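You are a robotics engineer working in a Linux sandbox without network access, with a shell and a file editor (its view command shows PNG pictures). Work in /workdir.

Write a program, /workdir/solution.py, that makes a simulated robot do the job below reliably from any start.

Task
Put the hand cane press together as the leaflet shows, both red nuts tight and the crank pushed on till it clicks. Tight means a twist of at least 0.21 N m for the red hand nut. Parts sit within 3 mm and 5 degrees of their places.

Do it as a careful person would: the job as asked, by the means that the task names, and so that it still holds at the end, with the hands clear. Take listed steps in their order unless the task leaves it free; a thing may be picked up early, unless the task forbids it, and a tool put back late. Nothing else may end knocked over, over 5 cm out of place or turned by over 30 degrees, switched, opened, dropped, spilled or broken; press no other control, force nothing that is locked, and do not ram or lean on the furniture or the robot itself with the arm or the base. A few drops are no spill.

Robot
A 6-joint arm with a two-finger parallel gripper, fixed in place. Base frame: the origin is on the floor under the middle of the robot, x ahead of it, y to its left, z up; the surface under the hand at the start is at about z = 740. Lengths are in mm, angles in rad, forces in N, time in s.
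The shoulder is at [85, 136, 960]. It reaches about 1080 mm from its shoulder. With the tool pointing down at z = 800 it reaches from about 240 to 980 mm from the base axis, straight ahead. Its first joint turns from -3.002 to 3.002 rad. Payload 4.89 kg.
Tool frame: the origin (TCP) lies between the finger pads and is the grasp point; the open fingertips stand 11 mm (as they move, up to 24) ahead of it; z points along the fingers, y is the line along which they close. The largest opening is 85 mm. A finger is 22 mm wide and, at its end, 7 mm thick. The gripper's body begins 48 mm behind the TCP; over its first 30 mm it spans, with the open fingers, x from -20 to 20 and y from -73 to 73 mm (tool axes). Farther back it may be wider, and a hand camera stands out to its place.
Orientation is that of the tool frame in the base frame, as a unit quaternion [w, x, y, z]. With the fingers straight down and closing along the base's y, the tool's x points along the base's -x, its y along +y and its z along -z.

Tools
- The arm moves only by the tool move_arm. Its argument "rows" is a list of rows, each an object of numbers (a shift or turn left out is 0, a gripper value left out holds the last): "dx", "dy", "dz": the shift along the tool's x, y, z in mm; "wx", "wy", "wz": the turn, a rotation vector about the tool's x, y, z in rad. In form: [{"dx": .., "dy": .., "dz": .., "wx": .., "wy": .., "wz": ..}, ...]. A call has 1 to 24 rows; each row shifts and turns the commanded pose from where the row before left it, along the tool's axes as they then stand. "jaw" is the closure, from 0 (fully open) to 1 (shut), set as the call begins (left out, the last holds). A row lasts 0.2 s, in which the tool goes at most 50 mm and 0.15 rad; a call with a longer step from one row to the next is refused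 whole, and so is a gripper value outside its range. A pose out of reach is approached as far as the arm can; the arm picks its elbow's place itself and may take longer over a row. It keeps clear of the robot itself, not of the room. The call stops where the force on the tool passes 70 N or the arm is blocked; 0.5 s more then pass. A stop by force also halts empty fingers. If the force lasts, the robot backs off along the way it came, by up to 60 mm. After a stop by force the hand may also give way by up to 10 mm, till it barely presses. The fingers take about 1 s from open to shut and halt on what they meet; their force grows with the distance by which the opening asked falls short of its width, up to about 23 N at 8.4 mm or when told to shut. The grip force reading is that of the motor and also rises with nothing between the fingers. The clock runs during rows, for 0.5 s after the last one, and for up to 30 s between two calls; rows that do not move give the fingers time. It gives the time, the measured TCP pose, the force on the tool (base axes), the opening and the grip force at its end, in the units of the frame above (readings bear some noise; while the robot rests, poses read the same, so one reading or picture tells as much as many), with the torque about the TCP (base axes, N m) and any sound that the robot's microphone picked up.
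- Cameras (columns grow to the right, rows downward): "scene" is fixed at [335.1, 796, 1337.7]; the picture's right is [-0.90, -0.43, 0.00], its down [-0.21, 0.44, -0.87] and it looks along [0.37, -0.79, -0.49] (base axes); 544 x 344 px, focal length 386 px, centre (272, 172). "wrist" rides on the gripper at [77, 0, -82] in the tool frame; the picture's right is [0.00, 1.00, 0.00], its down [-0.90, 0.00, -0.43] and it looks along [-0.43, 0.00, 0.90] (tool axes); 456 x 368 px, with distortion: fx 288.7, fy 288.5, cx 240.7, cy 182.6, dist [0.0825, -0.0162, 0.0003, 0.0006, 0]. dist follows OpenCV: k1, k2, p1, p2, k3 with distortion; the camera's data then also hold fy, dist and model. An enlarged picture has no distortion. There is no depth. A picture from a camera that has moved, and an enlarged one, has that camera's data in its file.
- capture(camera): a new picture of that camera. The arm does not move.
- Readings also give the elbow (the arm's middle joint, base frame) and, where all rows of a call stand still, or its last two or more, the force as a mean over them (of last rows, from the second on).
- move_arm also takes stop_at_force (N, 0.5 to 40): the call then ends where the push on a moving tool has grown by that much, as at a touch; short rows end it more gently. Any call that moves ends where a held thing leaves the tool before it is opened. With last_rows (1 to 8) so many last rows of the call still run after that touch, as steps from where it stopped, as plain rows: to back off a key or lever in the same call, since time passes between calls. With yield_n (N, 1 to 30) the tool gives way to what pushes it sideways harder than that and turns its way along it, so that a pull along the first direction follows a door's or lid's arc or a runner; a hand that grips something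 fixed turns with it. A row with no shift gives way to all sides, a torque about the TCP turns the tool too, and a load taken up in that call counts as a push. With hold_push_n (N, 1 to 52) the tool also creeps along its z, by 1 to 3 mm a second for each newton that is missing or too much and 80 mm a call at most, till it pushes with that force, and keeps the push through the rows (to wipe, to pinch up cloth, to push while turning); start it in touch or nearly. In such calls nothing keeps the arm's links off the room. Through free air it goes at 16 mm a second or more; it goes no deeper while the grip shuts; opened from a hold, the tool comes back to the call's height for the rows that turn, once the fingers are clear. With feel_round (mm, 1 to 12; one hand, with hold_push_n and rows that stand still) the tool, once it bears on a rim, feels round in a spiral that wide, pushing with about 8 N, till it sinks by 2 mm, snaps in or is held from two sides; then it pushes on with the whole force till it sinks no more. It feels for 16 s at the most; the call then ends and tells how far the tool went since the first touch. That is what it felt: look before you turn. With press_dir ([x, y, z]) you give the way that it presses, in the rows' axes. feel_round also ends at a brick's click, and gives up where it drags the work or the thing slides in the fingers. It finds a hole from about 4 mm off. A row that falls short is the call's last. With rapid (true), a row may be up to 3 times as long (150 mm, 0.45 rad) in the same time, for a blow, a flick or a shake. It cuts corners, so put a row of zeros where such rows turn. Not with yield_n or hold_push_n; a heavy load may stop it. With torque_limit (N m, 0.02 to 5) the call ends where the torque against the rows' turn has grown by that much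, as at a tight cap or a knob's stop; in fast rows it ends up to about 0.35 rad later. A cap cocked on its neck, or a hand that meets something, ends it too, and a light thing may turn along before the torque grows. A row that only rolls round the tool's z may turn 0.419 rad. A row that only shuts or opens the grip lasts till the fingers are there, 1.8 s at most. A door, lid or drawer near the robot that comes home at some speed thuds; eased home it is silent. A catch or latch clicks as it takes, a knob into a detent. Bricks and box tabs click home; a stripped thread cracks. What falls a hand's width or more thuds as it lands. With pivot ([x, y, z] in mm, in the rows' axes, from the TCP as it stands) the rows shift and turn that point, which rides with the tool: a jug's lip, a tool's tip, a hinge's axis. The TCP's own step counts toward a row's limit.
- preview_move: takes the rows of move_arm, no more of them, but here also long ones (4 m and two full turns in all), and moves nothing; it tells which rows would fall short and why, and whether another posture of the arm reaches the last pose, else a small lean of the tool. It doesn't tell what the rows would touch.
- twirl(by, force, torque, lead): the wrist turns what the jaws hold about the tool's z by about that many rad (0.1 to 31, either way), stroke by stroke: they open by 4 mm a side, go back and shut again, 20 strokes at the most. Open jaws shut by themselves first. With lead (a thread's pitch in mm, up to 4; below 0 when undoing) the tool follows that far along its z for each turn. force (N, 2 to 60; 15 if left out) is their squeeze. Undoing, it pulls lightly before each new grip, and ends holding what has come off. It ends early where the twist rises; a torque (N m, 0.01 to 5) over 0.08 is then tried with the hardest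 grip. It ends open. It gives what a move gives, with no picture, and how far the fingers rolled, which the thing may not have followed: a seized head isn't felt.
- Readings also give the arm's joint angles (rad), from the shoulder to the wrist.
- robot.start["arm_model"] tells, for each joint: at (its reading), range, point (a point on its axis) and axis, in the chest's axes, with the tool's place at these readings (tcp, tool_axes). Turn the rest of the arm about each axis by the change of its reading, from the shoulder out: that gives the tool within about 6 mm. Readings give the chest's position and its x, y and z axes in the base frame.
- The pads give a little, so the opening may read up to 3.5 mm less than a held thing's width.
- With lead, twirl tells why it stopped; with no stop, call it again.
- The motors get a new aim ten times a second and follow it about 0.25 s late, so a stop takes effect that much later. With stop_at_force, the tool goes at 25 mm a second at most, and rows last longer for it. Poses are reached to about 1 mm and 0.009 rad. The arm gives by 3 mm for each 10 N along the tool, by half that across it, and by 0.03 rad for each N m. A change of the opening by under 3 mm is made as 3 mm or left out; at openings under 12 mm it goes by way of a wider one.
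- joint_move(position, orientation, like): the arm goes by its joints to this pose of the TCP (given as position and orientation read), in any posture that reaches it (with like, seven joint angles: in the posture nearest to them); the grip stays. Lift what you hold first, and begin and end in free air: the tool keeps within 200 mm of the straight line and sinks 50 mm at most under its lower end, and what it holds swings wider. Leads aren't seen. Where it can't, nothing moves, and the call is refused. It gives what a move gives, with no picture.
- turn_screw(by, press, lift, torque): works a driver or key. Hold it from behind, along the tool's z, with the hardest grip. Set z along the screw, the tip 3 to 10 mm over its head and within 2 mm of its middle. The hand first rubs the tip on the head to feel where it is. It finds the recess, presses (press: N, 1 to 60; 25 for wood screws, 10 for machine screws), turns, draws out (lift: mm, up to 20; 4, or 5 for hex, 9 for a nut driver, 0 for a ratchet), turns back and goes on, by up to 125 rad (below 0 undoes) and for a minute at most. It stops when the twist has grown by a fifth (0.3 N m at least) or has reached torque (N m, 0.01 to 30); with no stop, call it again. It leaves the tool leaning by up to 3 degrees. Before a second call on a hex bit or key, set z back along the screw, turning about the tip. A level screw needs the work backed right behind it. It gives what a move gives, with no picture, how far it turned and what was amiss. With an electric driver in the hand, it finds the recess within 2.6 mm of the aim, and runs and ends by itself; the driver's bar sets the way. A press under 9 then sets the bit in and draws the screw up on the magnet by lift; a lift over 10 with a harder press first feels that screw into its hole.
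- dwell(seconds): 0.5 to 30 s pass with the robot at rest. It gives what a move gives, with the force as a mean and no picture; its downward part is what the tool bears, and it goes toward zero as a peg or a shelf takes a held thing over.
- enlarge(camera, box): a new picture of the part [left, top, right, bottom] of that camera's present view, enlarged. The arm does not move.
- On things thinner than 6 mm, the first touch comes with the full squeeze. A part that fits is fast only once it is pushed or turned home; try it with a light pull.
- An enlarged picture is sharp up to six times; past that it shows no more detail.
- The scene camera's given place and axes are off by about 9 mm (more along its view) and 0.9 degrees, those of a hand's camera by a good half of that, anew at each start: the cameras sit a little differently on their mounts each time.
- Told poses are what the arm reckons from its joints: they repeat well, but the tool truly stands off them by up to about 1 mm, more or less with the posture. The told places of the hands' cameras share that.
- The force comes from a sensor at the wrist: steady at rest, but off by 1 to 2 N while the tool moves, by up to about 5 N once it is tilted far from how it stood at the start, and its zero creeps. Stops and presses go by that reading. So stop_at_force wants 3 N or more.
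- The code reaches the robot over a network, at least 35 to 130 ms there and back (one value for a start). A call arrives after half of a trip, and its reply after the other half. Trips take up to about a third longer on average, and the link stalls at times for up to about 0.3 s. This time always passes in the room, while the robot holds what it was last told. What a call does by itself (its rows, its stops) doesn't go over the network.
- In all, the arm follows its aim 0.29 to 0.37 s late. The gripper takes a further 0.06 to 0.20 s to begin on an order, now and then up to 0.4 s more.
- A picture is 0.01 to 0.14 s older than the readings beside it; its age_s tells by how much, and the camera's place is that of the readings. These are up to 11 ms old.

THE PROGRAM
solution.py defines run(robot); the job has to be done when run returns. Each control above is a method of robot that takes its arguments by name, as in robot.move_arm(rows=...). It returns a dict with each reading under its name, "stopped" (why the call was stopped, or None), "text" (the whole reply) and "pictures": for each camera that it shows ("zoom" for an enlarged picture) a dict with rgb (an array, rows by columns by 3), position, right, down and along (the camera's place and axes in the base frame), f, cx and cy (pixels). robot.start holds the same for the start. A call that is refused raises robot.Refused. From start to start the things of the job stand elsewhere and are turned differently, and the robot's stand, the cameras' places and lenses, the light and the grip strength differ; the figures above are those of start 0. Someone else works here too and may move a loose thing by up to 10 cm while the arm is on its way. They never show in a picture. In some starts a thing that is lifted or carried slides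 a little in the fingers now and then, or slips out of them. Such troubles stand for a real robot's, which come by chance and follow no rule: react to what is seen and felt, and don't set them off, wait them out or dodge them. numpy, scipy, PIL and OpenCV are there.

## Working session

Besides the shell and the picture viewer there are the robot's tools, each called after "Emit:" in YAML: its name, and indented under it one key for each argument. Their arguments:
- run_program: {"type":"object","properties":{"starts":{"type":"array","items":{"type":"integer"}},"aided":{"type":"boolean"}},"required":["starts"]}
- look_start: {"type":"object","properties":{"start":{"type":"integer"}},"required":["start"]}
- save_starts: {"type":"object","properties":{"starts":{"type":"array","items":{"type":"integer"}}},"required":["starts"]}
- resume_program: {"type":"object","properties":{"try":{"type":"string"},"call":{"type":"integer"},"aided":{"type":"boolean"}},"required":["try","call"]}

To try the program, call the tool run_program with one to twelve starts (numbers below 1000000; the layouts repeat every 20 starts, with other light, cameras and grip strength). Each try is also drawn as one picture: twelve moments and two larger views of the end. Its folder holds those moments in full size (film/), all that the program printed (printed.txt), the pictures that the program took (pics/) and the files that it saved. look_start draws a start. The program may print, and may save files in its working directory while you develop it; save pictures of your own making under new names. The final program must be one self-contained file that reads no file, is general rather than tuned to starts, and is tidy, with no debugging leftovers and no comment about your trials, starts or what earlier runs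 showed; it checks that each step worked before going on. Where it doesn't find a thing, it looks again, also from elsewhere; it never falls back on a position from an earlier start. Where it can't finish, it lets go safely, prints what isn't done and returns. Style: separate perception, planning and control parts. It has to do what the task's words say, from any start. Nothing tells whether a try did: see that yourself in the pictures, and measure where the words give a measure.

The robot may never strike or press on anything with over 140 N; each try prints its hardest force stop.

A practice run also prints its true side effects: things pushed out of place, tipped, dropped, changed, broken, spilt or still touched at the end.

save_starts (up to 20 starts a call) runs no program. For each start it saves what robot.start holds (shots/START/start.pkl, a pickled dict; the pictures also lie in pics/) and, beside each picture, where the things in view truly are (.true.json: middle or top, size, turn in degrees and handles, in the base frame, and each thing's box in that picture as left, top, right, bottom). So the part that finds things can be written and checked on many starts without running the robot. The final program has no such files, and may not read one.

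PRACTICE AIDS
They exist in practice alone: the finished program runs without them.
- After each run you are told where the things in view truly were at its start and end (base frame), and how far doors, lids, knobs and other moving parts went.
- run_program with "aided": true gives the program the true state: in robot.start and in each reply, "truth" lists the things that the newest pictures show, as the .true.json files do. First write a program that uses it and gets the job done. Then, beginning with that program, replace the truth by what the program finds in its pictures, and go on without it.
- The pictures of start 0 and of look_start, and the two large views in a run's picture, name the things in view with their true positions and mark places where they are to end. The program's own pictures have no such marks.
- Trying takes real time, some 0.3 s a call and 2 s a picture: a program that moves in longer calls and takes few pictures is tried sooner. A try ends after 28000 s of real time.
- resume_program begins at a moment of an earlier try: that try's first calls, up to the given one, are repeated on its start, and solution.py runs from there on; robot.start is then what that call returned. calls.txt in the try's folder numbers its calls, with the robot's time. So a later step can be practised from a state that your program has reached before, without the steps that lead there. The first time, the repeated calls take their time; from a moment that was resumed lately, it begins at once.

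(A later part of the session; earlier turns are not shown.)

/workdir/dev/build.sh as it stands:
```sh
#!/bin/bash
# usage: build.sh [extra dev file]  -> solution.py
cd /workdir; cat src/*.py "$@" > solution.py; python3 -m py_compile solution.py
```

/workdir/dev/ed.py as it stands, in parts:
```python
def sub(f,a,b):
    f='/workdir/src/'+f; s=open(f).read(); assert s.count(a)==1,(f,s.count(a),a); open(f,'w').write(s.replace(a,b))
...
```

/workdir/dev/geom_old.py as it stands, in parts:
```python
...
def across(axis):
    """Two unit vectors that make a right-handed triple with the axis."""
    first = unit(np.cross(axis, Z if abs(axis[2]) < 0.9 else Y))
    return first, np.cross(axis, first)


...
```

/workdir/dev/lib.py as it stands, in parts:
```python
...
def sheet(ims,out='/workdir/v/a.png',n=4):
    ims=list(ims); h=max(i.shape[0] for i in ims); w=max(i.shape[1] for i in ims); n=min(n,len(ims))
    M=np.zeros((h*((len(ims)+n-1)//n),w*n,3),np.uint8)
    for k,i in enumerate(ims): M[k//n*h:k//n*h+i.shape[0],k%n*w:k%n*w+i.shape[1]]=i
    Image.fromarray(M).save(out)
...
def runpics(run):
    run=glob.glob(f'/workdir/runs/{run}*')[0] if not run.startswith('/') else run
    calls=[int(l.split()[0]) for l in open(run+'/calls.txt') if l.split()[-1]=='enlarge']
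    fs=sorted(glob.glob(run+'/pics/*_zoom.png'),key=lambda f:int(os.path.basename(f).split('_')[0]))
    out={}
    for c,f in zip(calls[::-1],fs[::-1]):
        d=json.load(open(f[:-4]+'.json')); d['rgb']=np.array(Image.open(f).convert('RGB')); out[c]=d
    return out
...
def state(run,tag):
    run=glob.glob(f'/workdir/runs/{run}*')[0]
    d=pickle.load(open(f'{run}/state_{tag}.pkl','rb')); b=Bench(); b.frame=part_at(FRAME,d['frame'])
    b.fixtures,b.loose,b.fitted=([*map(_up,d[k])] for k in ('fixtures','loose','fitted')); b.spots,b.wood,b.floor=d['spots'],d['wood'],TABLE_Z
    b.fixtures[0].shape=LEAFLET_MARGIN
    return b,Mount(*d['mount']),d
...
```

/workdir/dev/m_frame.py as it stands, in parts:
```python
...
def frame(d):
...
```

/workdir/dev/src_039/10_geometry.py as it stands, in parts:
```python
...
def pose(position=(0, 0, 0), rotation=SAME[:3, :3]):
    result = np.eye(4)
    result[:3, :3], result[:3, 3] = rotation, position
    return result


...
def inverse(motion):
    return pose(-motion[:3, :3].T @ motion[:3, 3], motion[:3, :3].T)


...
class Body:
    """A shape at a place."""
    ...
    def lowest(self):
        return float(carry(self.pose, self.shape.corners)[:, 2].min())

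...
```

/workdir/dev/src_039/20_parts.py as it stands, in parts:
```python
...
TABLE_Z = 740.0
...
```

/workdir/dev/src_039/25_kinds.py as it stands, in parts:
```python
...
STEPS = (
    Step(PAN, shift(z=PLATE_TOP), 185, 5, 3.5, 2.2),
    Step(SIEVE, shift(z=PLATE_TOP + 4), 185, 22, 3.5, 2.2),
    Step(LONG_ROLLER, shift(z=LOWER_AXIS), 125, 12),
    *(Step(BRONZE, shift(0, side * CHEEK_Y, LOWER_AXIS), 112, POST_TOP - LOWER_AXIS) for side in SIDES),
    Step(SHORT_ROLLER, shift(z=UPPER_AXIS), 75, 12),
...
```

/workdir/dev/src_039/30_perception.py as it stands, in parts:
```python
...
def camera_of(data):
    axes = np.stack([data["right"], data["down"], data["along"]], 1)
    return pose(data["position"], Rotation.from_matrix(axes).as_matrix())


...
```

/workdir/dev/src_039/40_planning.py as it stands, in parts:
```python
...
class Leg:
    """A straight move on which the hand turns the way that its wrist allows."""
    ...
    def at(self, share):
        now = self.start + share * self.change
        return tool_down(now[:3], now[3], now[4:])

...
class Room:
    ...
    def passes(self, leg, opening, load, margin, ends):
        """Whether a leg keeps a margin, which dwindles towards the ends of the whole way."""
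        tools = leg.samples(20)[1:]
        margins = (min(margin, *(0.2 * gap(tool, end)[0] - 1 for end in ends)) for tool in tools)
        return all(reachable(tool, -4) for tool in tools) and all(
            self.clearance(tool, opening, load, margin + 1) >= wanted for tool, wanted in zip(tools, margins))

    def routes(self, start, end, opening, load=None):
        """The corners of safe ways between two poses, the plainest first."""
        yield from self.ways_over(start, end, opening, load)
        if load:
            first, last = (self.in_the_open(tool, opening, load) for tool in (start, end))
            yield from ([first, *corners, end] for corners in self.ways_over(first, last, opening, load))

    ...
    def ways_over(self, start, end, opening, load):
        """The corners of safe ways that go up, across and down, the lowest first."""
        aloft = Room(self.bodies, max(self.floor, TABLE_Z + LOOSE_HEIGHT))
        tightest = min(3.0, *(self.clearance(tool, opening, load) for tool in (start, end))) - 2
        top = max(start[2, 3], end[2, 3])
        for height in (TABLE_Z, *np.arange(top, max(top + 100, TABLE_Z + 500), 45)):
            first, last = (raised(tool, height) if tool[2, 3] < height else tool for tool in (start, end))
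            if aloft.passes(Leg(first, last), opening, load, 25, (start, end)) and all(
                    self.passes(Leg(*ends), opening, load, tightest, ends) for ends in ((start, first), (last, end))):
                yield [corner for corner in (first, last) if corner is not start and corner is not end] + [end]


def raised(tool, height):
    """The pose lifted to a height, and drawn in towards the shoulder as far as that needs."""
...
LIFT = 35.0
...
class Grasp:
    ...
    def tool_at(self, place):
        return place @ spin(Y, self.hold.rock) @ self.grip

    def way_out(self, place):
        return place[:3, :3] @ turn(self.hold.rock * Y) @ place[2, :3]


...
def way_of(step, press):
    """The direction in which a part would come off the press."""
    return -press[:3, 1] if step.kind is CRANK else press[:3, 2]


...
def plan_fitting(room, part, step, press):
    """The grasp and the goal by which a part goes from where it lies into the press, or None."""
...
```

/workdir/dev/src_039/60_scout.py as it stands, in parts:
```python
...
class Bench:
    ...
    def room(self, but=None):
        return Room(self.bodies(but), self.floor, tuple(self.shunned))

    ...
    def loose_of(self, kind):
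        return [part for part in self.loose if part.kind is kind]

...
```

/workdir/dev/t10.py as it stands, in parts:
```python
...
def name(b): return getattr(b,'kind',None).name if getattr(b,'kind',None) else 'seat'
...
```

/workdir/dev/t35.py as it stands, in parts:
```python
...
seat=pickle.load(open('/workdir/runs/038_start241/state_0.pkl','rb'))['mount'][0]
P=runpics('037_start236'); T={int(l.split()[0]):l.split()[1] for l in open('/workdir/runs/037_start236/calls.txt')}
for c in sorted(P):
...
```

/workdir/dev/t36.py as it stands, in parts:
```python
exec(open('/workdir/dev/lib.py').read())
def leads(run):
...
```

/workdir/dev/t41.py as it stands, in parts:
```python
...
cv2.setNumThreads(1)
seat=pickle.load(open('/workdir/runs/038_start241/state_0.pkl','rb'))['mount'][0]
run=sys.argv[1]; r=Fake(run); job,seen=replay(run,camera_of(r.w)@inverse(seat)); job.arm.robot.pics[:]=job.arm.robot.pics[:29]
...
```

Emit:
run_program:
  starts: [257,261,242,243,244,245,246,247,248,249,250,251]

```text
start 257: the program ran to its end; ended at 1384 s after 560 calls; force stops 0; side effects: none; picture: runs/039_start257/film.png
truly, at the start (base frame, mm): juice pan middle [897.0, 107.0, 753.0], turned 66.0 degrees; juice sieve middle [998.0, 320.0, 758.0], turned 138.0 degrees; long-shaft roller middle [640.0, 238.0, 780.0], turned -164.0 degrees; short-shaft roller middle [717.0, 273.0, 780.0], turned -164.0 degrees; bronze bearing middle [948.0, -72.0, 765.0], turned -69.0 degrees; nylon bearing middle [567.0, -346.0, 760.0], turned -13.0 degrees; bronze bearing middle [643.0, -16.0, 765.0], turned -18.0 degrees; nylon bearing middle [636.0, -455.0, 760.0], turned 12.0 degrees; top bridge middle [760.0, -350.0, 752.0], turned -75.0 degrees; feed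 guard middle [902.0, -408.0, 789.0], turned -55.0 degrees; red hand nut middle [780.0, 105.0, 750.0], turned 82.0 degrees; red hand nut middle [636.0, -123.0, 750.0], turned -149.0 degrees; hand crank middle [889.0, -205.0, 752.0], turned -132.0 degrees
truly, at the end (base frame, mm): juice pan middle [790.0, -55.0, 763.0], turned 90.0 degrees; juice sieve middle [791.0, -55.0, 772.0], turned 90.0 degrees; long-shaft roller middle [790.0, -60.0, 817.0], turned 0.0 degrees; short-shaft roller middle [790.0, -48.0, 867.0], turned 180.0 degrees; nylon bearing middle [790.0, -117.0, 888.0], turned -90.0 degrees; bronze bearing middle [790.0, -117.0, 843.0], turned -90.0 degrees; nylon bearing middle [790.0, 7.0, 888.0], turned 90.0 degrees; top bridge middle [790.0, -54.0, 920.0], turned -90.0 degrees; feed guard middle [750.0, -55.0, 843.0], turned -90.0 degrees; red hand nut middle [816.0, 7.0, 926.0], turned 41.0 degrees; red hand nut middle [764.0, -117.0, 926.0], turned 165.0 degrees; hand crank middle [790.0, -174.0, 789.0], turned 180.0 degrees; guard stand middle [902.0, -408.0, 753.0], turned -55.0 degrees; cane press leaflet middle [1126.0, -35.0, 873.0], turned -90.0 degrees
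Trying the top bridge again, because the fingers didn't shut on the top bridge.
The press is together: both nuts are tight and the crank has clicked on.

start 261: the program ran to its end; ended at 1354 s after 528 calls; force stops 0; side effects: none; picture: runs/039_start261/film.png
truly, at the start (base frame, mm): juice pan middle [759.0, 285.0, 753.0], turned -132.0 degrees; juice sieve middle [744.0, 528.0, 758.0], turned 19.0 degrees; long-shaft roller middle [523.0, 407.0, 780.0], turned 161.0 degrees; short-shaft roller middle [606.0, 392.0, 780.0], turned 161.0 degrees; bronze bearing middle [563.0, 121.0, 765.0], turned 55.0 degrees; nylon bearing middle [492.0, -126.0, 760.0], turned -103.0 degrees; bronze bearing middle [503.0, 14.0, 765.0], turned -38.0 degrees; nylon bearing middle [668.0, -48.0, 760.0], turned 92.0 degrees; top bridge middle [631.0, -185.0, 752.0], turned -114.0 degrees; feed guard middle [895.0, -233.0, 789.0], turned -123.0 degrees; red hand nut middle [516.0, 240.0, 750.0], turned -13.0 degrees; red hand nut middle [640.0, 254.0, 750.0], turned -135.0 degrees; hand crank middle [803.0, -78.0, 752.0], turned -145.0 degrees
truly, at the end (base frame, mm): juice pan middle [690.0, 94.0, 763.0], turned -90.0 degrees; juice sieve middle [690.0, 94.0, 772.0], turned 90.0 degrees; long-shaft roller middle [690.0, 89.0, 817.0], turned 0.0 degrees; short-shaft roller middle [690.0, 102.0, 867.0], turned -180.0 degrees; nylon bearing middle [690.0, 157.0, 888.0], turned -90.0 degrees; bronze bearing middle [690.0, 33.0, 843.0], turned -90.0 degrees; nylon bearing middle [690.0, 33.0, 888.0], turned -90.0 degrees; top bridge middle [691.0, 95.0, 920.0], turned -90.0 degrees; feed guard middle [651.0, 94.0, 843.0], turned -90.0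 degrees; red hand nut middle [664.0, 33.0, 926.0], turned -59.0 degrees; red hand nut middle [716.0, 157.0, 926.0], turned -171.0 degrees; hand crank middle [690.0, -25.0, 789.0], turned -180.0 degrees; guard stand middle [895.0, -233.0, 753.0], turned -123.0 degrees; cane press leaflet middle [1009.0, 166.0, 873.0], turned -95.0 degrees
The press is together: both nuts are tight and the crank has clicked on.

start 242: the program ran to its end; ended at 1320 s after 543 calls; force stops 0; side effects: none; picture: runs/039_start242/film.png
truly, at the start (base frame, mm): juice pan middle [952.0, 171.0, 753.0], turned 68.0 degrees; juice sieve middle [880.0, 399.0, 758.0], turned -152.0 degrees; long-shaft roller middle [666.0, 274.0, 780.0], turned -172.0 degrees; short-shaft roller middle [747.0, 299.0, 780.0], turned -172.0 degrees; bronze bearing middle [675.0, -4.0, 765.0], turned 78.0 degrees; nylon bearing middle [695.0, -122.0, 760.0], turned 92.0 degrees; bronze bearing middle [663.0, -370.0, 765.0], turned -47.0 degrees; nylon bearing middle [639.0, -197.0, 760.0], turned 138.0 degrees; top bridge middle [793.0, -365.0, 752.0], turned 76.0 degrees; feed guard middle [969.0, -362.0, 789.0], turned -62.0 degrees; red hand nut middle [721.0, -179.0, 750.0], turned -51.0 degrees; red hand nut middle [819.0, 156.0, 750.0], turned -68.0 degrees; hand crank middle [966.0, -200.0, 752.0], turned -154.0 degrees
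truly, at the end (base frame, mm): juice pan middle [841.0, -5.0, 763.0], turned -90.0 degrees; juice sieve middle [842.0, -4.0, 772.0], turned -90.0 degrees; long-shaft roller middle [840.0, -11.0, 817.0], turned 0.0 degrees; short-shaft roller middle [841.0, 2.0, 867.0], turned 180.0 degrees; nylon bearing middle [840.0, 57.0, 888.0], turned 90.0 degrees; bronze bearing middle [840.0, -67.0, 843.0], turned -90.0 degrees; nylon bearing middle [840.0, -67.0, 888.0], turned 90.0 degrees; top bridge middle [840.0, -4.0, 920.0], turned 90.0 degrees; feed guard middle [800.0, -5.0, 843.0], turned -90.0 degrees; red hand nut middle [814.0, -67.0, 926.0], turned -107.0 degrees; red hand nut middle [866.0, 57.0, 926.0], turned -50.0 degrees; hand crank middle [840.0, -125.0, 789.0], turned 180.0 degrees; cane press leaflet middle [1162.0, 10.0, 873.0], turned -94.0 degrees
The press is together: both nuts are tight and the crank has clicked on.

start 243: the program ran to its end; ended at 1330 s after 568 calls; force stops 0; side effects: none; picture: runs/039_start243/film.png
truly, at the start (base frame, mm): juice pan middle [776.0, 233.0, 753.0], turned -123.0 degrees; juice sieve middle [850.0, 418.0, 758.0], turned 73.0 degrees; long-shaft roller middle [541.0, 376.0, 780.0], turned -165.0 degrees; short-shaft roller middle [619.0, 410.0, 780.0], turned -165.0 degrees; bronze bearing middle [592.0, 136.0, 765.0], turned 139.0 degrees; nylon bearing middle [618.0, -254.0, 760.0], turned -152.0 degrees; bronze bearing middle [474.0, -12.0, 765.0], turned -16.0 degrees; nylon bearing middle [536.0, 144.0, 760.0], turned 6.0 degrees; top bridge middle [566.0, -101.0, 752.0], turned 77.0 degrees; feed guard middle [830.0, -245.0, 789.0], turned -93.0 degrees; red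 hand nut middle [563.0, 71.0, 750.0], turned -124.0 degrees; red hand nut middle [706.0, -45.0, 750.0], turned 143.0 degrees; hand crank middle [810.0, -120.0, 752.0], turned -142.0 degrees
truly, at the end (base frame, mm): juice pan middle [690.0, 95.0, 763.0], turned -90.0 degrees; juice sieve middle [690.0, 95.0, 772.0], turned 89.0 degrees; long-shaft roller middle [690.0, 90.0, 817.0], turned 0.0 degrees; short-shaft roller middle [691.0, 102.0, 867.0], turned 180.0 degrees; bronze bearing middle [690.0, 34.0, 843.0], turned 90.0 degrees; nylon bearing middle [690.0, 157.0, 888.0], turned -90.0 degrees; nylon bearing middle [690.0, 33.0, 888.0], turned 90.0 degrees; top bridge middle [690.0, 95.0, 920.0], turned 90.0 degrees; feed guard middle [651.0, 95.0, 843.0], turned -90.0 degrees; red hand nut middle [664.0, 33.0, 926.0], turned -164.0 degrees; red hand nut middle [716.0, 157.0, 926.0], turned 102.0 degrees; hand crank middle [690.0, -23.0, 789.0], turned 180.0 degrees; guard stand middle [830.0, -245.0, 753.0], turned -93.0 degrees; cane press leaflet middle [974.0, 81.0, 873.0], turned -88.0 degrees
Trying the juice pan again, because the juice pan isn't where it was.
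Trying the feed guard again, because a move was stopped in row 6: the held thing left the tool; the commanded pose is now the measured one.
The press is together: both nuts are tight and the crank has clicked on.

start 244: the program ran to its end; ended at 1334 s after 532 calls; force stops 0; side effects: none; picture: runs/039_start244/film.png
truly, at the start (base frame, mm): juice pan middle [883.0, 268.0, 753.0], turned 157.0 degrees; juice sieve middle [887.0, 471.0, 758.0], turned -92.0 degrees; long-shaft roller middle [651.0, 399.0, 780.0], turned -171.0 degrees; short-shaft roller middle [732.0, 425.0, 780.0], turned -171.0 degrees; bronze bearing middle [606.0, -131.0, 765.0], turned 104.0 degrees; nylon bearing middle [772.0, -39.0, 760.0], turned -173.0 degrees; bronze bearing middle [686.0, -25.0, 765.0], turned -132.0 degrees; nylon bearing middle [610.0, -255.0, 760.0], turned -93.0 degrees; top bridge middle [724.0, -194.0, 752.0], turned -126.0 degrees; feed guard middle [882.0, -219.0, 789.0], turned -95.0 degrees; red hand nut middle [649.0, 81.0, 750.0], turned -75.0 degrees; red hand nut middle [694.0, 233.0, 750.0], turned -65.0 degrees; hand crank middle [891.0, -40.0, 752.0], turned -124.0 degrees
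truly, at the end (base frame, mm): juice pan middle [791.0, 94.0, 763.0], turned 90.0 degrees; juice sieve middle [791.0, 95.0, 772.0], turned -90.0 degrees; long-shaft roller middle [790.0, 89.0, 817.0], turned 0.0 degrees; short-shaft roller middle [790.0, 102.0, 867.0], turned -180.0 degrees; nylon bearing middle [790.0, 157.0, 888.0], turned 90.0 degrees; bronze bearing middle [790.0, 33.0, 843.0], turned -90.0 degrees; nylon bearing middle [790.0, 33.0, 888.0], turned -90.0 degrees; top bridge middle [791.0, 95.0, 920.0], turned -90.0 degrees; feed guard middle [751.0, 95.0, 843.0], turned -90.0 degrees; red hand nut middle [816.0, 157.0, 926.0], turned -55.0 degrees; red hand nut middle [764.0, 33.0, 926.0], turned -113.0 degrees; hand crank middle [791.0, -25.0, 789.0], turned 180.0 degrees; guard stand middle [882.0, -219.0, 753.0], turned -95.0 degrees; cane press leaflet middle [1082.0, 66.0, 873.0], turned -88.0 degrees
The press is together: both nuts are tight and the crank has clicked on.

start 245: the program ran to its end; ended at 1510 s after 641 calls; force stops 0; side effects: none; picture: runs/039_start245/film.png
truly, at the start (base frame, mm): juice pan middle [820.0, 276.0, 753.0], turned 84.0 degrees; juice sieve middle [935.0, 439.0, 758.0], turned 145.0 degrees; long-shaft roller middle [599.0, 284.0, 780.0], turned 174.0 degrees; short-shaft roller middle [684.0, 289.0, 780.0], turned 174.0 degrees; bronze bearing middle [846.0, 138.0, 765.0], turned 143.0 degrees; nylon bearing middle [648.0, -184.0, 760.0], turned -8.0 degrees; bronze bearing middle [604.0, -363.0, 765.0], turned -84.0 degrees; nylon bearing middle [638.0, 62.0, 760.0], turned 124.0 degrees; top bridge middle [763.0, -322.0, 752.0], turned 85.0 degrees; feed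 guard middle [911.0, -371.0, 789.0], turned -117.0 degrees; red hand nut middle [920.0, -20.0, 750.0], turned -147.0 degrees; red hand nut middle [930.0, -102.0, 750.0], turned -79.0 degrees; hand crank middle [894.0, -185.0, 752.0], turned -156.0 degrees
truly, at the end (base frame, mm): juice pan middle [789.0, -6.0, 763.0], turned 90.0 degrees; juice sieve middle [789.0, -6.0, 772.0], turned -90.0 degrees; long-shaft roller middle [790.0, -10.0, 817.0], turned 0.0 degrees; short-shaft roller middle [790.0, 3.0, 867.0], turned -180.0 degrees; bronze bearing middle [790.0, -67.0, 843.0], turned 90.0 degrees; nylon bearing middle [790.0, 58.0, 888.0], turned -90.0 degrees; nylon bearing middle [790.0, -68.0, 888.0], turned 90.0 degrees; top bridge middle [790.0, -5.0, 920.0], turned 90.0 degrees; feed guard middle [750.0, -5.0, 843.0], turned -90.0 degrees; red hand nut middle [816.0, 57.0, 926.0], turned 177.0 degrees; red hand nut middle [764.0, -67.0, 926.0], turned -63.0 degrees; hand crank middle [790.0, -124.0, 789.0], turned 180.0 degrees; guard stand middle [911.0, -371.0, 753.0], turned -117.0 degrees; cane press leaflet middle [1109.0, -72.0, 873.0], turned -86.0 degrees
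Trying the juice pan again, because a move was stopped in row 12: the held thing left the tool; the commanded pose is now the measured one.
Trying the juice pan again, because the juice pan doesn't go in.
Trying the top bridge again, because a move was stopped in row 5: the held thing left the tool; the commanded pose is now the measured one.
Trying the hand crank again, because the fingers didn't shut on the hand crank.
The press is together: both nuts are tight and the crank has clicked on.

start 246: the program ran to its end; ended at 1401 s after 555 calls; force stops 0; side effects: none; picture: runs/039_start246/film.png
truly, at the start (base frame, mm): juice pan middle [882.0, 200.0, 753.0], turned -147.0 degrees; juice sieve middle [775.0, 445.0, 758.0], turned 120.0 degrees; long-shaft roller middle [656.0, 261.0, 780.0], turned 173.0 degrees; short-shaft roller middle [741.0, 263.0, 780.0], turned 173.0 degrees; bronze bearing middle [636.0, 8.0, 765.0], turned -137.0 degrees; nylon bearing middle [626.0, -255.0, 760.0], turned -39.0 degrees; bronze bearing middle [749.0, -319.0, 765.0], turned 6.0 degrees; nylon bearing middle [824.0, -285.0, 760.0], turned 179.0 degrees; top bridge middle [732.0, -178.0, 752.0], turned -78.0 degrees; feed guard middle [929.0, -291.0, 789.0], turned -105.0 degrees; red hand nut middle [926.0, 83.0, 750.0], turned -112.0 degrees; red hand nut middle [792.0, -56.0, 750.0], turned 37.0 degrees; hand crank middle [894.0, -152.0, 752.0], turned -131.0 degrees; roller cradle middle [698.0, 261.0, 760.0], turned -97.0 degrees
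truly, at the end (base frame, mm): juice pan middle [791.0, 44.0, 763.0], turned -90.0 degrees; juice sieve middle [790.0, 44.0, 772.0], turned 90.0 degrees; long-shaft roller middle [790.0, 40.0, 817.0], turned 0.0 degrees; short-shaft roller middle [791.0, 53.0, 867.0], turned -180.0 degrees; nylon bearing middle [790.0, 108.0, 888.0], turned -90.0 degrees; bronze bearing middle [790.0, -17.0, 843.0], turned 90.0 degrees; nylon bearing middle [790.0, -17.0, 888.0], turned 90.0 degrees; top bridge middle [790.0, 45.0, 920.0], turned -91.0 degrees; feed guard middle [751.0, 45.0, 843.0], turned -90.0 degrees; red hand nut middle [816.0, 107.0, 926.0], turned -154.0 degrees; red hand nut middle [764.0, -17.0, 926.0], turned 16.0 degrees; hand crank middle [791.0, -74.0, 789.0], turned -180.0 degrees; guard stand middle [928.0, -291.0, 753.0], turned -105.0 degrees; cane press leaflet middle [1096.0, 64.0, 873.0], turned -83.0 degrees
Trying the nylon bearing again, because the fingers didn't shut on the nylon bearing.
The press is together: both nuts are tight and the crank has clicked on.

start 247: the program ran to its end; ended at 1330 s after 553 calls; force stops 0; side effects: none; picture: runs/039_start247/film.png
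truly, at the start (base frame, mm): juice pan middle [721.0, 181.0, 753.0], turned -92.0 degrees; juice sieve middle [869.0, 277.0, 758.0], turned -174.0 degrees; long-shaft roller middle [491.0, 216.0, 780.0], turned -155.0 degrees; short-shaft roller middle [562.0, 262.0, 780.0], turned -155.0 degrees; bronze bearing middle [609.0, 105.0, 765.0], turned -126.0 degrees; nylon bearing middle [610.0, -150.0, 760.0], turned 146.0 degrees; bronze bearing middle [532.0, -151.0, 765.0], turned 5.0 degrees; nylon bearing middle [464.0, -142.0, 760.0], turned 27.0 degrees; top bridge middle [583.0, -301.0, 752.0], turned 135.0 degrees; feed guard middle [742.0, -344.0, 789.0], turned -69.0 degrees; red hand nut middle [478.0, 27.0, 750.0], turned -94.0 degrees; red hand nut middle [491.0, -70.0, 750.0], turned 174.0 degrees; hand crank middle [732.0, -212.0, 752.0], turned -136.0 degrees; roller cradle middle [527.0, 238.0, 760.0], turned -65.0 degrees
truly, at the end (base frame, mm): juice pan middle [640.0, -5.0, 763.0], turned -90.0 degrees; juice sieve middle [640.0, -6.0, 772.0], turned -90.0 degrees; long-shaft roller middle [640.0, -10.0, 817.0], turned 0.0 degrees; short-shaft roller middle [640.0, 2.0, 867.0], turned 180.0 degrees; bronze bearing middle [640.0, -68.0, 843.0], turned 90.0 degrees; nylon bearing middle [640.0, 57.0, 888.0], turned 90.0 degrees; bronze bearing middle [640.0, 57.0, 843.0], turned -90.0 degrees; nylon bearing middle [640.0, -68.0, 888.0], turned 90.0 degrees; top bridge middle [640.0, -5.0, 920.0], turned 90.0 degrees; feed guard middle [600.0, -5.0, 843.0], turned -90.0 degrees; red hand nut middle [666.0, 57.0, 926.0], turned -127.0 degrees; red hand nut middle [614.0, -67.0, 926.0], turned 121.0 degrees; hand crank middle [641.0, -124.0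, 789.0], turned -180.0 degrees; cane press leaflet middle [914.0, -89.0, 873.0], turned -88.0 degrees; guard stand middle [742.0, -344.0, 753.0], turned -69.0 degrees
Trying the juice sieve again, because the fingers didn't shut on the juice sieve.
The press is together: both nuts are tight and the crank has clicked on.

start 248: the program ran to its end; ended at 1329 s after 538 calls; force stops 0; side effects: none; picture: runs/039_start248/film.png
truly, at the start (base frame, mm): juice pan middle [855.0, 158.0, 753.0], turned -86.0 degrees; juice sieve middle [876.0, 327.0, 758.0], turned 21.0 degrees; long-shaft roller middle [654.0, 202.0, 780.0], turned -179.0 degrees; short-shaft roller middle [738.0, 217.0, 780.0], turned -179.0 degrees; bronze bearing middle [584.0, 17.0, 765.0], turned 77.0 degrees; nylon bearing middle [661.0, 25.0, 760.0], turned -48.0 degrees; bronze bearing middle [629.0, -404.0, 765.0], turned -52.0 degrees; nylon bearing middle [841.0, -454.0, 760.0], turned 111.0 degrees; top bridge middle [725.0, -402.0, 752.0], turned -95.0 degrees; feed guard middle [977.0, -371.0, 789.0], turned -98.0 degrees; red hand nut middle [755.0, -181.0, 750.0], turned -96.0 degrees; red hand nut middle [621.0, -41.0, 750.0], turned -96.0 degrees; hand crank middle [891.0, -238.0, 752.0], turned -163.0 degrees
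truly, at the end (base frame, mm): juice pan middle [791.0, -56.0, 763.0], turned -90.0 degrees; juice sieve middle [790.0, -55.0, 772.0], turned 90.0 degrees; long-shaft roller middle [790.0, -60.0, 817.0], turned 0.0 degrees; short-shaft roller middle [791.0, -48.0, 867.0], turned 180.0 degrees; bronze bearing middle [790.0, -117.0, 843.0], turned 90.0 degrees; nylon bearing middle [790.0, 8.0, 888.0], turned -90.0 degrees; nylon bearing middle [790.0, -117.0, 888.0], turned 90.0 degrees; top bridge middle [790.0, -55.0, 920.0], turned -90.0 degrees; feed guard middle [751.0, -56.0, 843.0], turned -90.0 degrees; red hand nut middle [764.0, -117.0, 926.0], turned -79.0 degrees; red hand nut middle [816.0, 7.0, 926.0], turned -70.0 degrees; hand crank middle [790.0, -174.0, 789.0], turned 180.0 degrees; guard stand middle [974.0, -370.0, 753.0], turned -98.0 degrees; cane press leaflet middle [1095.0, -59.0, 873.0], turned -82.0 degrees
The press is together: both nuts are tight and the crank has clicked on.

start 249: the program ran to its end; ended at 1863 s after 1273 calls; force stops 0; side effects: hp mid on the floor; picture: runs/039_start249/film.png
truly, at the start (base frame, mm): juice pan middle [780.0, 332.0, 753.0], turned 129.0 degrees; juice sieve middle [803.0, 496.0, 758.0], turned -35.0 degrees; long-shaft roller middle [524.0, 305.0, 780.0], turned -173.0 degrees; short-shaft roller middle [606.0, 328.0, 780.0], turned -173.0 degrees; bronze bearing middle [506.0, -194.0, 765.0], turned -137.0 degrees; nylon bearing middle [694.0, -61.0, 760.0], turned 104.0 degrees; bronze bearing middle [534.0, -1.0, 765.0], turned -169.0 degrees; nylon bearing middle [742.0, -209.0, 760.0], turned 180.0 degrees; top bridge middle [620.0, -189.0, 752.0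], turned -75.0 degrees; feed guard middle [831.0, -171.0, 789.0], turned -62.0 degrees; red hand nut middle [688.0, 12.0, 750.0], turned -23.0 degrees; red hand nut middle [840.0, 123.0, 750.0], turned 83.0 degrees; hand crank middle [795.0, -32.0, 752.0], turned -150.0 degrees; roller cradle middle [565.0, 316.0, 760.0], turned -83.0 degrees
truly, at the end (base frame, mm): juice pan middle [690.0, 144.0, 763.0], turned 90.0 degrees; juice sieve middle [690.0, 144.0, 772.0], turned -90.0 degrees; long-shaft roller middle [690.0, 140.0, 817.0], turned 180.0 degrees; short-shaft roller middle [606.0, 328.0, 780.0], turned -173.0 degrees; nylon bearing middle [694.0, -61.0, 760.0], turned 104.0 degrees; bronze bearing middle [690.0, 206.0, 843.0], turned -90.0 degrees; nylon bearing middle [742.0, -209.0, 760.0], turned 180.0 degrees; top bridge middle [620.0, -189.0, 752.0], turned -75.0 degrees; feed guard middle [831.0, -171.0, 789.0], turned -62.0 degrees; red hand nut middle [688.0, 12.0, 750.0], turned -23.0 degrees; red hand nut middle [840.0, 123.0, 750.0], turned 83.0 degrees; hand crank middle [795.0, -32.0, 752.0], turned -150.0 degrees
Trying the juice pan again, because the juice pan isn't in the hand as it should be.
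Trying the bronze bearing again, because a move was stopped in row 15: the held thing left the tool; the commanded pose is now the measured one.
Trying the bronze bearing again, because the bronze bearing is nowhere to be seen.
Trying the bronze bearing again, because the bronze bearing is nowhere to be seen.
Trying the bronze bearing again, because the bronze bearing is nowhere to be seen.
Trying the bronze bearing again, because the bronze bearing is nowhere to be seen.
Trying the bronze bearing again, because the bronze bearing is nowhere to be seen.
Stopped because the bronze bearing is nowhere to be seen. Not fitted: bronze bearing, short-shaft roller, nylon bearing, nylon bearing, feed guard, top bridge, red hand nut, red hand nut, hand crank.

start 250: the program ran to its end; ended at 1366 s after 541 calls; force stops 0; side effects: none; picture: runs/039_start250/film.png
truly, at the start (base frame, mm): juice pan middle [766.0, 181.0, 753.0], turned 94.0 degrees; juice sieve middle [627.0, 348.0, 758.0], turned 174.0 degrees; long-shaft roller middle [562.0, 156.0, 780.0], turned -173.0 degrees; short-shaft roller middle [643.0, 179.0, 780.0], turned -173.0 degrees; bronze bearing middle [460.0, -396.0, 765.0], turned 149.0 degrees; nylon bearing middle [632.0, -170.0, 760.0], turned -109.0 degrees; bronze bearing middle [619.0, -269.0, 765.0], turned -1.0 degrees; nylon bearing middle [504.0, -244.0, 760.0], turned -154.0 degrees; top bridge middle [601.0, -389.0, 752.0], turned 155.0 degrees; feed guard middle [779.0, -373.0, 789.0], turned -83.0 degrees; red hand nut middle [509.0, 15.0, 750.0], turned -80.0 degrees; red hand nut middle [513.0, -58.0, 750.0], turned 157.0 degrees; hand crank middle [767.0, -234.0, 752.0], turned -130.0 degrees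; roller cradle middle [602.0, 167.0, 760.0], turned -83.0 degrees
truly, at the end (base frame, mm): juice pan middle [690.0, -55.0, 763.0], turned 90.0 degrees; juice sieve middle [690.0, -54.0, 772.0], turned 90.0 degrees; long-shaft roller middle [690.0, -60.0, 817.0], turned 0.0 degrees; short-shaft roller middle [690.0, -48.0, 867.0], turned 180.0 degrees; nylon bearing middle [690.0, -117.0, 888.0], turned -90.0 degrees; bronze bearing middle [690.0, -116.0, 843.0], turned -90.0 degrees; nylon bearing middle [690.0, 7.0, 888.0], turned -90.0 degrees; top bridge middle [691.0, -55.0, 920.0], turned 90.0 degrees; feed guard middle [651.0, -54.0, 843.0], turned -90.0 degrees; red hand nut middle [664.0, -117.0, 926.0], turned -63.0 degrees; red hand nut middle [716.0, 7.0, 926.0], turned 170.0 degrees; hand crank middle [690.0, -173.0, 789.0], turned 180.0 degrees; guard stand middle [779.0, -373.0, 753.0], turned -83.0 degrees; cane press leaflet middle [972.0, -144.0, 873.0], turned -101.0 degrees
The press is together: both nuts are tight and the crank has clicked on.

start 251: the program ran to its end; ended at 1402 s after 560 calls; force stops 0; side effects: none; picture: runs/039_start251/film.png
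truly, at the start (base frame, mm): juice pan middle [646.0, 288.0, 753.0], turned 93.0 degrees; juice sieve middle [806.0, 215.0, 758.0], turned -62.0 degrees; long-shaft roller middle [867.0, 436.0, 780.0], turned 45.0 degrees; short-shaft roller middle [816.0, 368.0, 780.0], turned 45.0 degrees; bronze bearing middle [305.0, 740.0, 765.0], turned 44.0 degrees; nylon bearing middle [319.0, 826.0, 760.0], turned -74.0 degrees; bronze bearing middle [494.0, 589.0, 765.0], turned 89.0 degrees; nylon bearing middle [599.0, 710.0, 760.0], turned -47.0 degrees; top bridge middle [420.0, 806.0, 752.0], turned 35.0 degrees; feed guard middle [258.0, 672.0, 789.0], turned 154.0 degrees; red hand nut middle [649.0, 647.0, 750.0], turned -68.0 degrees; red hand nut middle [923.0, 477.0, 750.0], turned 107.0 degrees; hand crank middle [384.0, 607.0, 752.0], turned 62.0 degrees; cane press leaflet middle [296.0, 317.0, 873.0], turned 136.0 degrees
truly, at the end (base frame, mm): juice pan middle [569.0, 505.0, 763.0], turned -45.0 degrees; juice sieve middle [569.0, 506.0, 772.0], turned -45.0 degrees; long-shaft roller middle [566.0, 509.0, 817.0], turned -135.0 degrees; short-shaft roller middle [574.0, 500.0, 867.0], turned 45.0 degrees; nylon bearing middle [526.0, 550.0, 888.0], turned -45.0 degrees; bronze bearing middle [525.0, 550.0, 843.0], turned 135.0 degrees; nylon bearing middle [613.0, 462.0, 888.0], turned -45.0 degrees; top bridge middle [570.0, 505.0, 920.0], turned -45.0 degrees; feed guard middle [597.0, 533.0, 843.0], turned 135.0 degrees; red hand nut middle [595.0, 443.0, 926.0], turned -88.0 degrees; red hand nut middle [544.0, 568.0, 926.0], turned 136.0 degrees; hand crank middle [485.0, 589.0, 789.0], turned 45.0 degrees; guard stand middle [258.0, 672.0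, 753.0], turned 154.0 degrees; cane press leaflet middle [296.0, 317.0, 873.0], turned 136.0 degrees
The press is together: both nuts are tight and the crank has clicked on.
```

```bash
cd /workdir; cat > dev/t42.py <<'E'
exec(open('/workdir/dev/lib.py').read())
seat=pickle.load(open('/workdir/runs/038_start241/state_0.pkl','rb'))['mount'][0]
ims=[]
for run,lo,hi in (('037_start236',300,327),('039_start249',205,262)):
    P=runpics(run); T={int(l.split()[0]):l.split()[1:] for l in open(f'/workdir/runs/{run}/calls.txt')}
    for c in range(lo,hi):
        if c in P:
            t=camera_of(P[c])@inverse(seat); print(run,c,T[c],t[:3,3].round())
            im=np.ascontiguousarray(P[c]['rgb'][::-1,::-1]); cv2.putText(im,f'{run} {c}',(3,14),0,0.5,(255,255,0),1); ims.append(im)
sheet([cv2.resize(i,None,fx=0.6,fy=0.6) for i in ims],n=6)
E
python3 dev/t42.py
```

```text
037_start236 302 ['542.0', 's', 'enlarge'] [ 563.  -94. 1058.]
037_start236 305 ['545.8', 's', 'enlarge'] [554. -94. 858.]
037_start236 311 ['556.6', 's', 'enlarge'] [555. -94. 832.]
037_start236 318 ['567.2', 's', 'enlarge'] [ 553.  -90. 1101.]
037_start236 322 ['574.4', 's', 'enlarge'] [ 558.  -95. 1100.]
037_start236 326 ['584.1', 's', 'enlarge'] [ 559.  -88. 1100.]
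039_start249 206 ['335.9', 's', 'enlarge'] [638. 144. 968.]
039_start249 210 ['342.6', 's', 'enlarge'] [584. 127. 900.]
039_start249 213 ['346.7', 's', 'enlarge'] [ 532.  305. 1070.]
039_start249 216 ['351.3', 's', 'enlarge'] [523. 317. 850.]
039_start249 222 ['361.6', 's', 'enlarge'] [523. 317. 825.]
039_start249 226 ['369.0', 's', 'enlarge'] [690. 151. 953.]
039_start249 228 ['374.3', 's', 'enlarge'] [690. 151. 853.]
039_start249 237 ['391.8', 's', 'enlarge'] [690. 151. 932.]
039_start249 240 ['397.0', 's', 'enlarge'] [656. 139. 982.]
039_start249 243 ['401.8', 's', 'enlarge'] [ 512. -190. 1057.]
039_start249 246 ['406.5', 's', 'enlarge'] [ 506. -194.  859.]
039_start249 252 ['416.6', 's', 'enlarge'] [ 505. -194.  833.]
039_start249 259 ['427.0', 's', 'enlarge'] [ 525. -142. 1101.]
```

View /workdir/v/a.png

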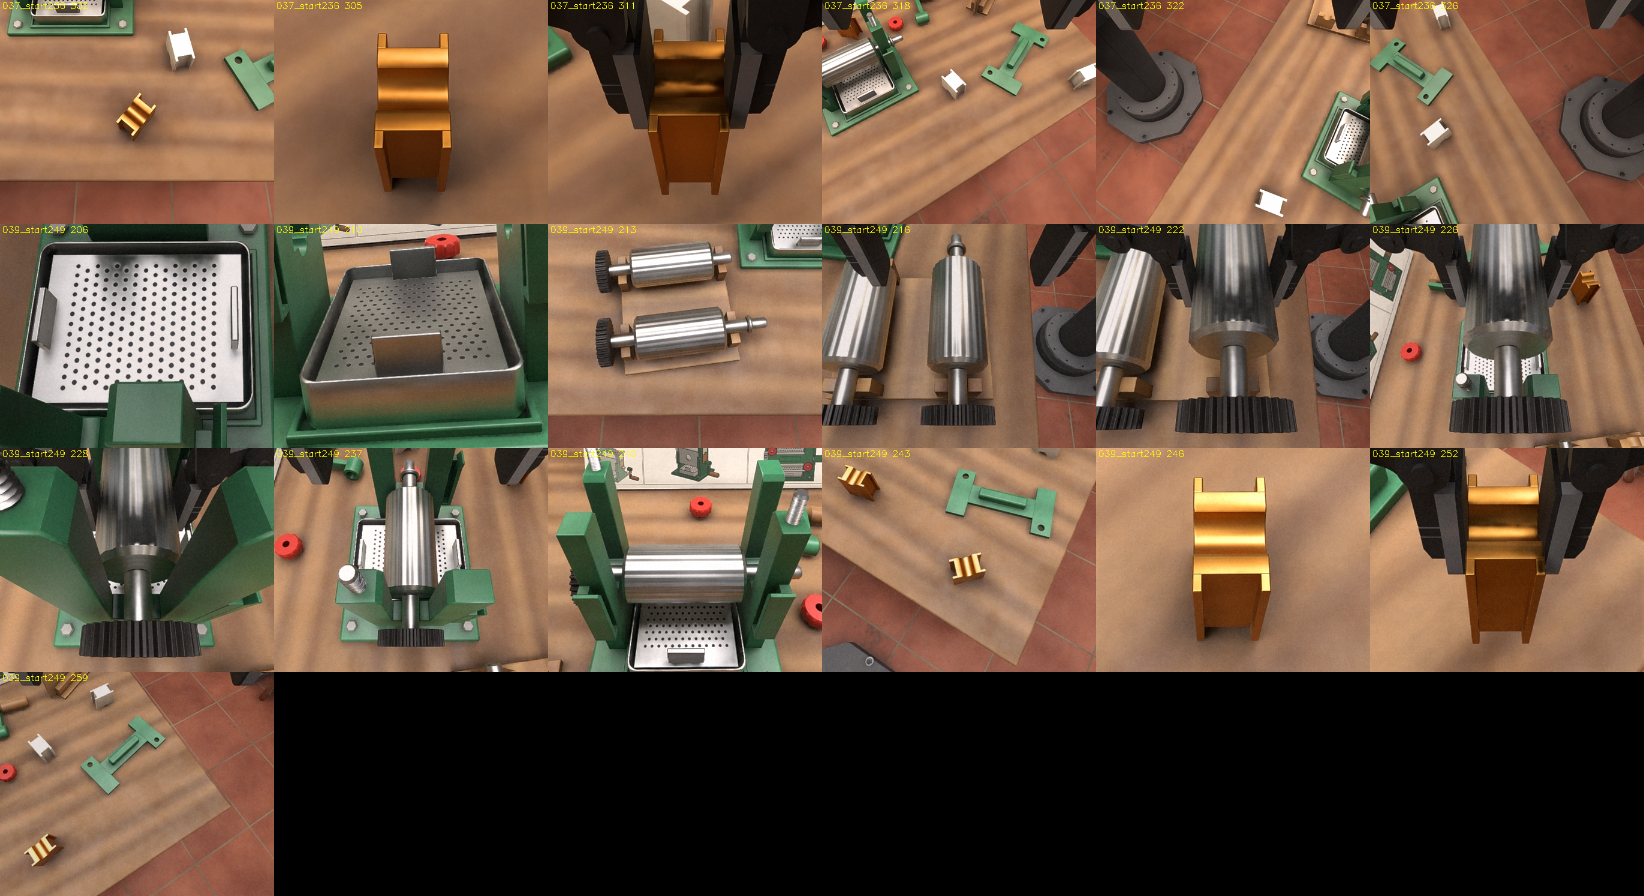

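```bash
cd /workdir; python3 - <<'E'
exec(open('/workdir/dev/ed.py').read())
sub('40_planning.py','''                yield [corner for corner in (first, last) if corner is not start and corner is not end] + [end]
''','''                corners = [corner for corner in (first, last) if corner is not start and corner is not end] + [end]
                if load and (low := aloft.kept_low(start, Leg(first, last), opening, load)):
                    yield low + corners[1:]
                yield corners

    def kept_low(self, start, across, opening, load):
        """Corners that put off the climb to a crossing, so that a load is carried low; None if it can't be."""
        height = start[2, 3] + max(0.0, self.floor + 30 - Body(load.shape, start @ load.pose).lowest())
        if across.at(0)[2, 3] > height + 30:
            for top in map(across.at, (0.75, 0.6, 0.45, 0.3)):
                corners = [raised(start, height), raised(top, height), top]
                if all(self.passes(leg, opening, load, 25, [start]) for leg in map(Leg, corners, corners[1:])):
                    return corners
        return None
''')
E
cat > dev/t43.py <<'E'
exec(open('/workdir/dev/lib.py').read())
for s in sys.argv[1:]:
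    line=s+': '
    for k,step in enumerate(STEPS):
        b,m,d=state('030_start'+s,k)
        plans=[(p[0].cost,i,part,p) for i,part in enumerate(b.loose_of(step.kind)) if (p:=plan_fitting(b.room(but=part),part,step,b.frame.pose))]
        if not plans: line+='- | '; continue
        _,_,part,(grasp,goal)=min(plans); b.loose.remove(part)
        load=part.at(inverse(grasp.grip)); start=pose(LIFT*grasp.way_out(part.pose))@grasp.tool_at(part.pose); end=pose(way_of(step,b.frame.pose)*step.clear)@goal@grasp.grip
        t=time.process_time(); c=next(b.room().routes(start,end,grasp.hold.width,load)); t=time.process_time()-t
        lows=[Body(load.shape,x@load.pose).lowest()-TABLE_Z for x in c]
        line+=f"{step.kind.name.split()[-1][:4]} {len(c)} {lows[0]:.0f}/{max(lows):.0f}"+(f" {np.linalg.norm((c[1]-start)[:2,3]):.0f}of{np.linalg.norm((end-start)[:2,3]):.0f}" if len(c)>3 else '')+(f' t{t:.0f}' if t>2 else '')+' | '
    print(line,flush=True)
E
export OMP_NUM_THREADS=1 OPENBLAS_NUM_THREADS=1; (timeout 550 nice python3 dev/t43.py 200 201 202 203 > /tmp/a0 2>&1 & timeout 550 nice python3 dev/t43.py 205 208 209 211 > /tmp/a1 2>&1; wait); cat /tmp/a0 /tmp/a1
```

```text
200: pan 3 241/241 | siev 5 125/245 173of361 | roll 5 125/224 162of360 | bear 4 125/191 110of244 | bear 4 125/191 205of273 | roll 5 125/224 146of324 | bear 4 125/191 48of160 | bear 5 125/236 266of354 | guar 5 125/236 187of341 | brid 5 125/244 98of325 | nut 3 244/244 | nut 4 125/199 84of279 | cran 3 112/112 | 
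201: pan 3 240/240 | siev 5 125/244 231of385 | roll 5 125/223 160of356 | bear 4 125/190 106of235 | bear 5 125/235 46of154 | roll 5 125/223 91of302 | bear 5 125/236 155of345 | bear 2 190/190 | guar 5 125/235 199of408 | brid 5 125/243 86of286 | nut 2 199/199 | nut 4 125/198 76of254 | cran 3 111/111 | 
202: pan 5 125/240 59of198 | siev 5 125/244 169of359 | roll 5 125/223 150of334 | bear 4 125/191 53of177 | bear 5 125/236 263of351 | roll 5 125/223 93of310 | bear 5 125/236 69of231 | bear 5 125/236 144of239 | guar 5 125/235 202of394 | brid 5 125/244 164of364 | nut 4 125/199 33of109 | nut 4 125/199 66of146 | cran 3 112/112 | 
203: pan 3 240/240 | siev 5 125/244 172of375 | roll 5 125/223 97of324 | bear 4 125/191 164of273 | bear 3 236/236 | roll 5 125/223 95of316 | bear 5 125/236 188of417 | bear 5 125/236 85of189 | guar 5 125/235 173of385 | brid 3 244/244 | nut 3 244/244 | nut 2 199/199 | cran 3 112/112 | 
205: pan 5 125/240 126of277 | siev 5 125/244 255of405 | roll 5 125/223 158of351 | bear 5 125/236 207of459 | bear 3 236/236 | roll 5 125/223 92of306 | bear 5 125/236 84of279 | bear 5 125/236 90of199 | guar 5 125/235 210of392 | brid 5 125/244 95of317 | nut 4 125/199 39of129 | nut 2 199/199 | cran 3 112/112 | 
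208: pan 5 125/239 73of228 | siev 5 125/243 158of337 | roll 5 125/222 89of295 | bear 4 125/190 93of206 | bear 5 125/235 198of330 | roll 5 125/222 81of269 | bear 2 190/190 | bear 4 125/190 261of340 | guar 5 125/235 194of370 | brid 5 125/243 159of354 | nut 4 125/198 60of201 | nut 2 198/198 | cran 3 111/111 | 
209: pan 3 240/240 | siev 5 125/244 151of336 | roll 5 125/223 71of235 | bear 5 125/236 199of442 | bear 5 125/236 80of177 | roll 3 223/223 | bear 3 236/236 | bear 4 125/191 222of296 | guar 5 125/235 164of364 | brid 5 125/244 154of341 | nut 4 125/199 67of150 | nut 2 199/199 | cran 3 112/112 | 
211: pan 5 125/240 74of247 | siev 5 125/244 235of391 | roll 5 125/223 103of310 | bear 5 125/236 187of415 | - | roll 5 125/223 83of277 | bear 5 125/236 215of469 | bear 3 235/235 | guar 5 125/235 165of367 | brid 5 125/243 114of336 | nut 3 244/244 | nut 4 125/198 172of382 | cran 3 111/111 | 
```

```bash
cd /workdir; dev/build.sh dev/x_common.py
```

```text
(no output)
```

Emit:
run_program:
  starts: [236,249]
  aided: true

```text
start 236: the program ran to its end; ended at 1346 s after 530 calls; force stops 0; side effects: none; picture: runs/040_start236/film.png
truly, at the start (base frame, mm): juice pan middle [799.0, 214.0, 753.0], turned -86.0 degrees; juice sieve middle [827.0, 390.0, 758.0], turned -7.0 degrees; long-shaft roller middle [574.0, 257.0, 780.0], turned -170.0 degrees; short-shaft roller middle [655.0, 284.0, 780.0], turned -170.0 degrees; bronze bearing middle [853.0, -25.0, 765.0], turned 136.0 degrees; nylon bearing middle [530.0, -365.0, 760.0], turned -8.0 degrees; bronze bearing middle [555.0, -94.0, 765.0], turned 51.0 degrees; nylon bearing middle [638.0, -148.0, 760.0], turned 101.0 degrees; top bridge middle [633.0, -291.0, 752.0], turned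 116.0 degrees; feed guard middle [795.0, -321.0, 789.0], turned -56.0 degrees; red hand nut middle [856.0, 41.0, 750.0], turned 168.0 degrees; red hand nut middle [820.0, -114.0, 750.0], turned -127.0 degrees; hand crank middle [830.0, -199.0, 752.0], turned -149.0 degrees
truly, at the end (base frame, mm): juice pan middle [740.0, -6.0, 763.0], turned -90.0 degrees; juice sieve middle [740.0, -5.0, 772.0], turned -90.0 degrees; long-shaft roller middle [740.0, -11.0, 817.0], turned 0.0 degrees; short-shaft roller middle [740.0, 3.0, 867.0], turned 180.0 degrees; bronze bearing middle [740.0, -67.0, 843.0], turned 90.0 degrees; nylon bearing middle [740.0, -67.0, 888.0], turned -91.0 degrees; nylon bearing middle [740.0, 57.0, 888.0], turned 90.0 degrees; top bridge middle [739.0, -6.0, 920.0], turned 90.0 degrees; feed guard middle [700.0, -6.0, 843.0], turned -90.0 degrees; red hand nut middle [714.0, -67.0, 926.0], turned 173.0 degrees; red hand nut middle [766.0, 57.0, 926.0], turned -101.0 degrees; hand crank middle [740.0, -125.0, 789.0], turned 180.0 degrees; guard stand middle [795.0, -321.0, 753.0], turned -56.0 degrees; cane press leaflet middle [1004.0, -53.0, 873.0], turned -86.0 degrees
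The press is together: both nuts are tight and the crank has clicked on.

start 249: the program ran to its end; ended at 1505 s after 651 calls; force stops 0; side effects: none; picture: runs/040_start249/film.png
truly, at the start (base frame, mm): juice pan middle [780.0, 332.0, 753.0], turned 129.0 degrees; juice sieve middle [803.0, 496.0, 758.0], turned -35.0 degrees; long-shaft roller middle [524.0, 305.0, 780.0], turned -173.0 degrees; short-shaft roller middle [606.0, 328.0, 780.0], turned -173.0 degrees; bronze bearing middle [506.0, -194.0, 765.0], turned -137.0 degrees; nylon bearing middle [694.0, -61.0, 760.0], turned 104.0 degrees; bronze bearing middle [534.0, -1.0, 765.0], turned -169.0 degrees; nylon bearing middle [742.0, -209.0, 760.0], turned 180.0 degrees; top bridge middle [620.0, -189.0, 752.0], turned -75.0 degrees; feed guard middle [831.0, -171.0, 789.0], turned -62.0 degrees; red hand nut middle [688.0, 12.0, 750.0], turned -23.0 degrees; red hand nut middle [840.0, 123.0, 750.0], turned 83.0 degrees; hand crank middle [795.0, -32.0, 752.0], turned -150.0 degrees; roller cradle middle [565.0, 316.0, 760.0], turned -83.0 degrees
truly, at the end (base frame, mm): juice pan middle [690.0, 145.0, 763.0], turned 90.0 degrees; juice sieve middle [689.0, 144.0, 772.0], turned -90.0 degrees; long-shaft roller middle [690.0, 139.0, 817.0], turned 0.0 degrees; short-shaft roller middle [690.0, 152.0, 867.0], turned -180.0 degrees; nylon bearing middle [690.0, 207.0, 888.0], turned 90.0 degrees; bronze bearing middle [690.0, 83.0, 843.0], turned -90.0 degrees; nylon bearing middle [690.0, 83.0, 888.0], turned -90.0 degrees; top bridge middle [690.0, 146.0, 920.0], turned -90.0 degrees; feed guard middle [652.0, 145.0, 843.0], turned -90.0 degrees;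 red hand nut middle [664.0, 83.0, 926.0], turned -9.0 degrees; red hand nut middle [716.0, 207.0, 926.0], turned 39.0 degrees; hand crank middle [691.0, 25.0, 789.0], turned -180.0 degrees; guard stand middle [831.0, -171.0, 753.0], turned -62.0 degrees; cane press leaflet middle [986.0, 88.0, 873.0], turned -90.0 degrees
Trying the juice sieve again, because the fingers didn't shut on the juice sieve.
Trying the long-shaft roller again, because a move was stopped in row 6: the held thing left the tool; the commanded pose is now the measured one.
Trying the nylon bearing again, because a move was stopped in row 15: the held thing left the tool; the commanded pose is now the measured one.
The press is together: both nuts are tight and the crank has clicked on.
```

```bash
cd /workdir; grep -E 'TROUBLE|LOST|SOUND|hunt|detour|==' runs/040_start249/log.txt | cut -c1-130; grep -A4 LOST runs/040_start249/log.txt | grep lead | cut -c1-130; grep -h -E ' (load) ' runs/040_*/log.txt | awk '{print $3}' | sort -n | head -5 | tr '\n' ' '
```

```text
112 == juice pan
144 == juice sieve
157 TROUBLE the fingers didn't shut on the juice sieve
157 == juice sieve
164 hunt (juice sieve)
200 == long-shaft roller
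211 TROUBLE a move was stopped in row 6: the held thing left the tool; the commanded pose is now the measured one
212 LOST long-shaft roller [522.5 316.5 826.6]
216 hunt (long-shaft roller)
227 == long-shaft roller
258 == bronze bearing
288 == bronze bearing
318 == short-shaft roller
350 == nylon bearing
380 == nylon bearing
394 SOUND heard: thud
394 TROUBLE a move was stopped in row 15: the held thing left the tool; the commanded pose is now the measured one
395 LOST nylon bearing [722.0 -95.2 924.2]
399 hunt (nylon bearing)
410 == nylon bearing
413 detour to [675.5 -138.7 739.2]
462 == feed guard
500 == top bridge
530 == red hand nut
572 == red hand nut
608 == hand crank
629 SOUND heard: snap
227 lead pale 5606 [518.6 318.4 770.0] long-shaft roller [-0.0 -0.0 1.0 778.9]
410 lead pale 1945 [676.3 -125.4 770.0] nylon bearing [-0.0 1.0 -0.0 751.4]
0.60 0.62 0.64 0.65 0.66 
```

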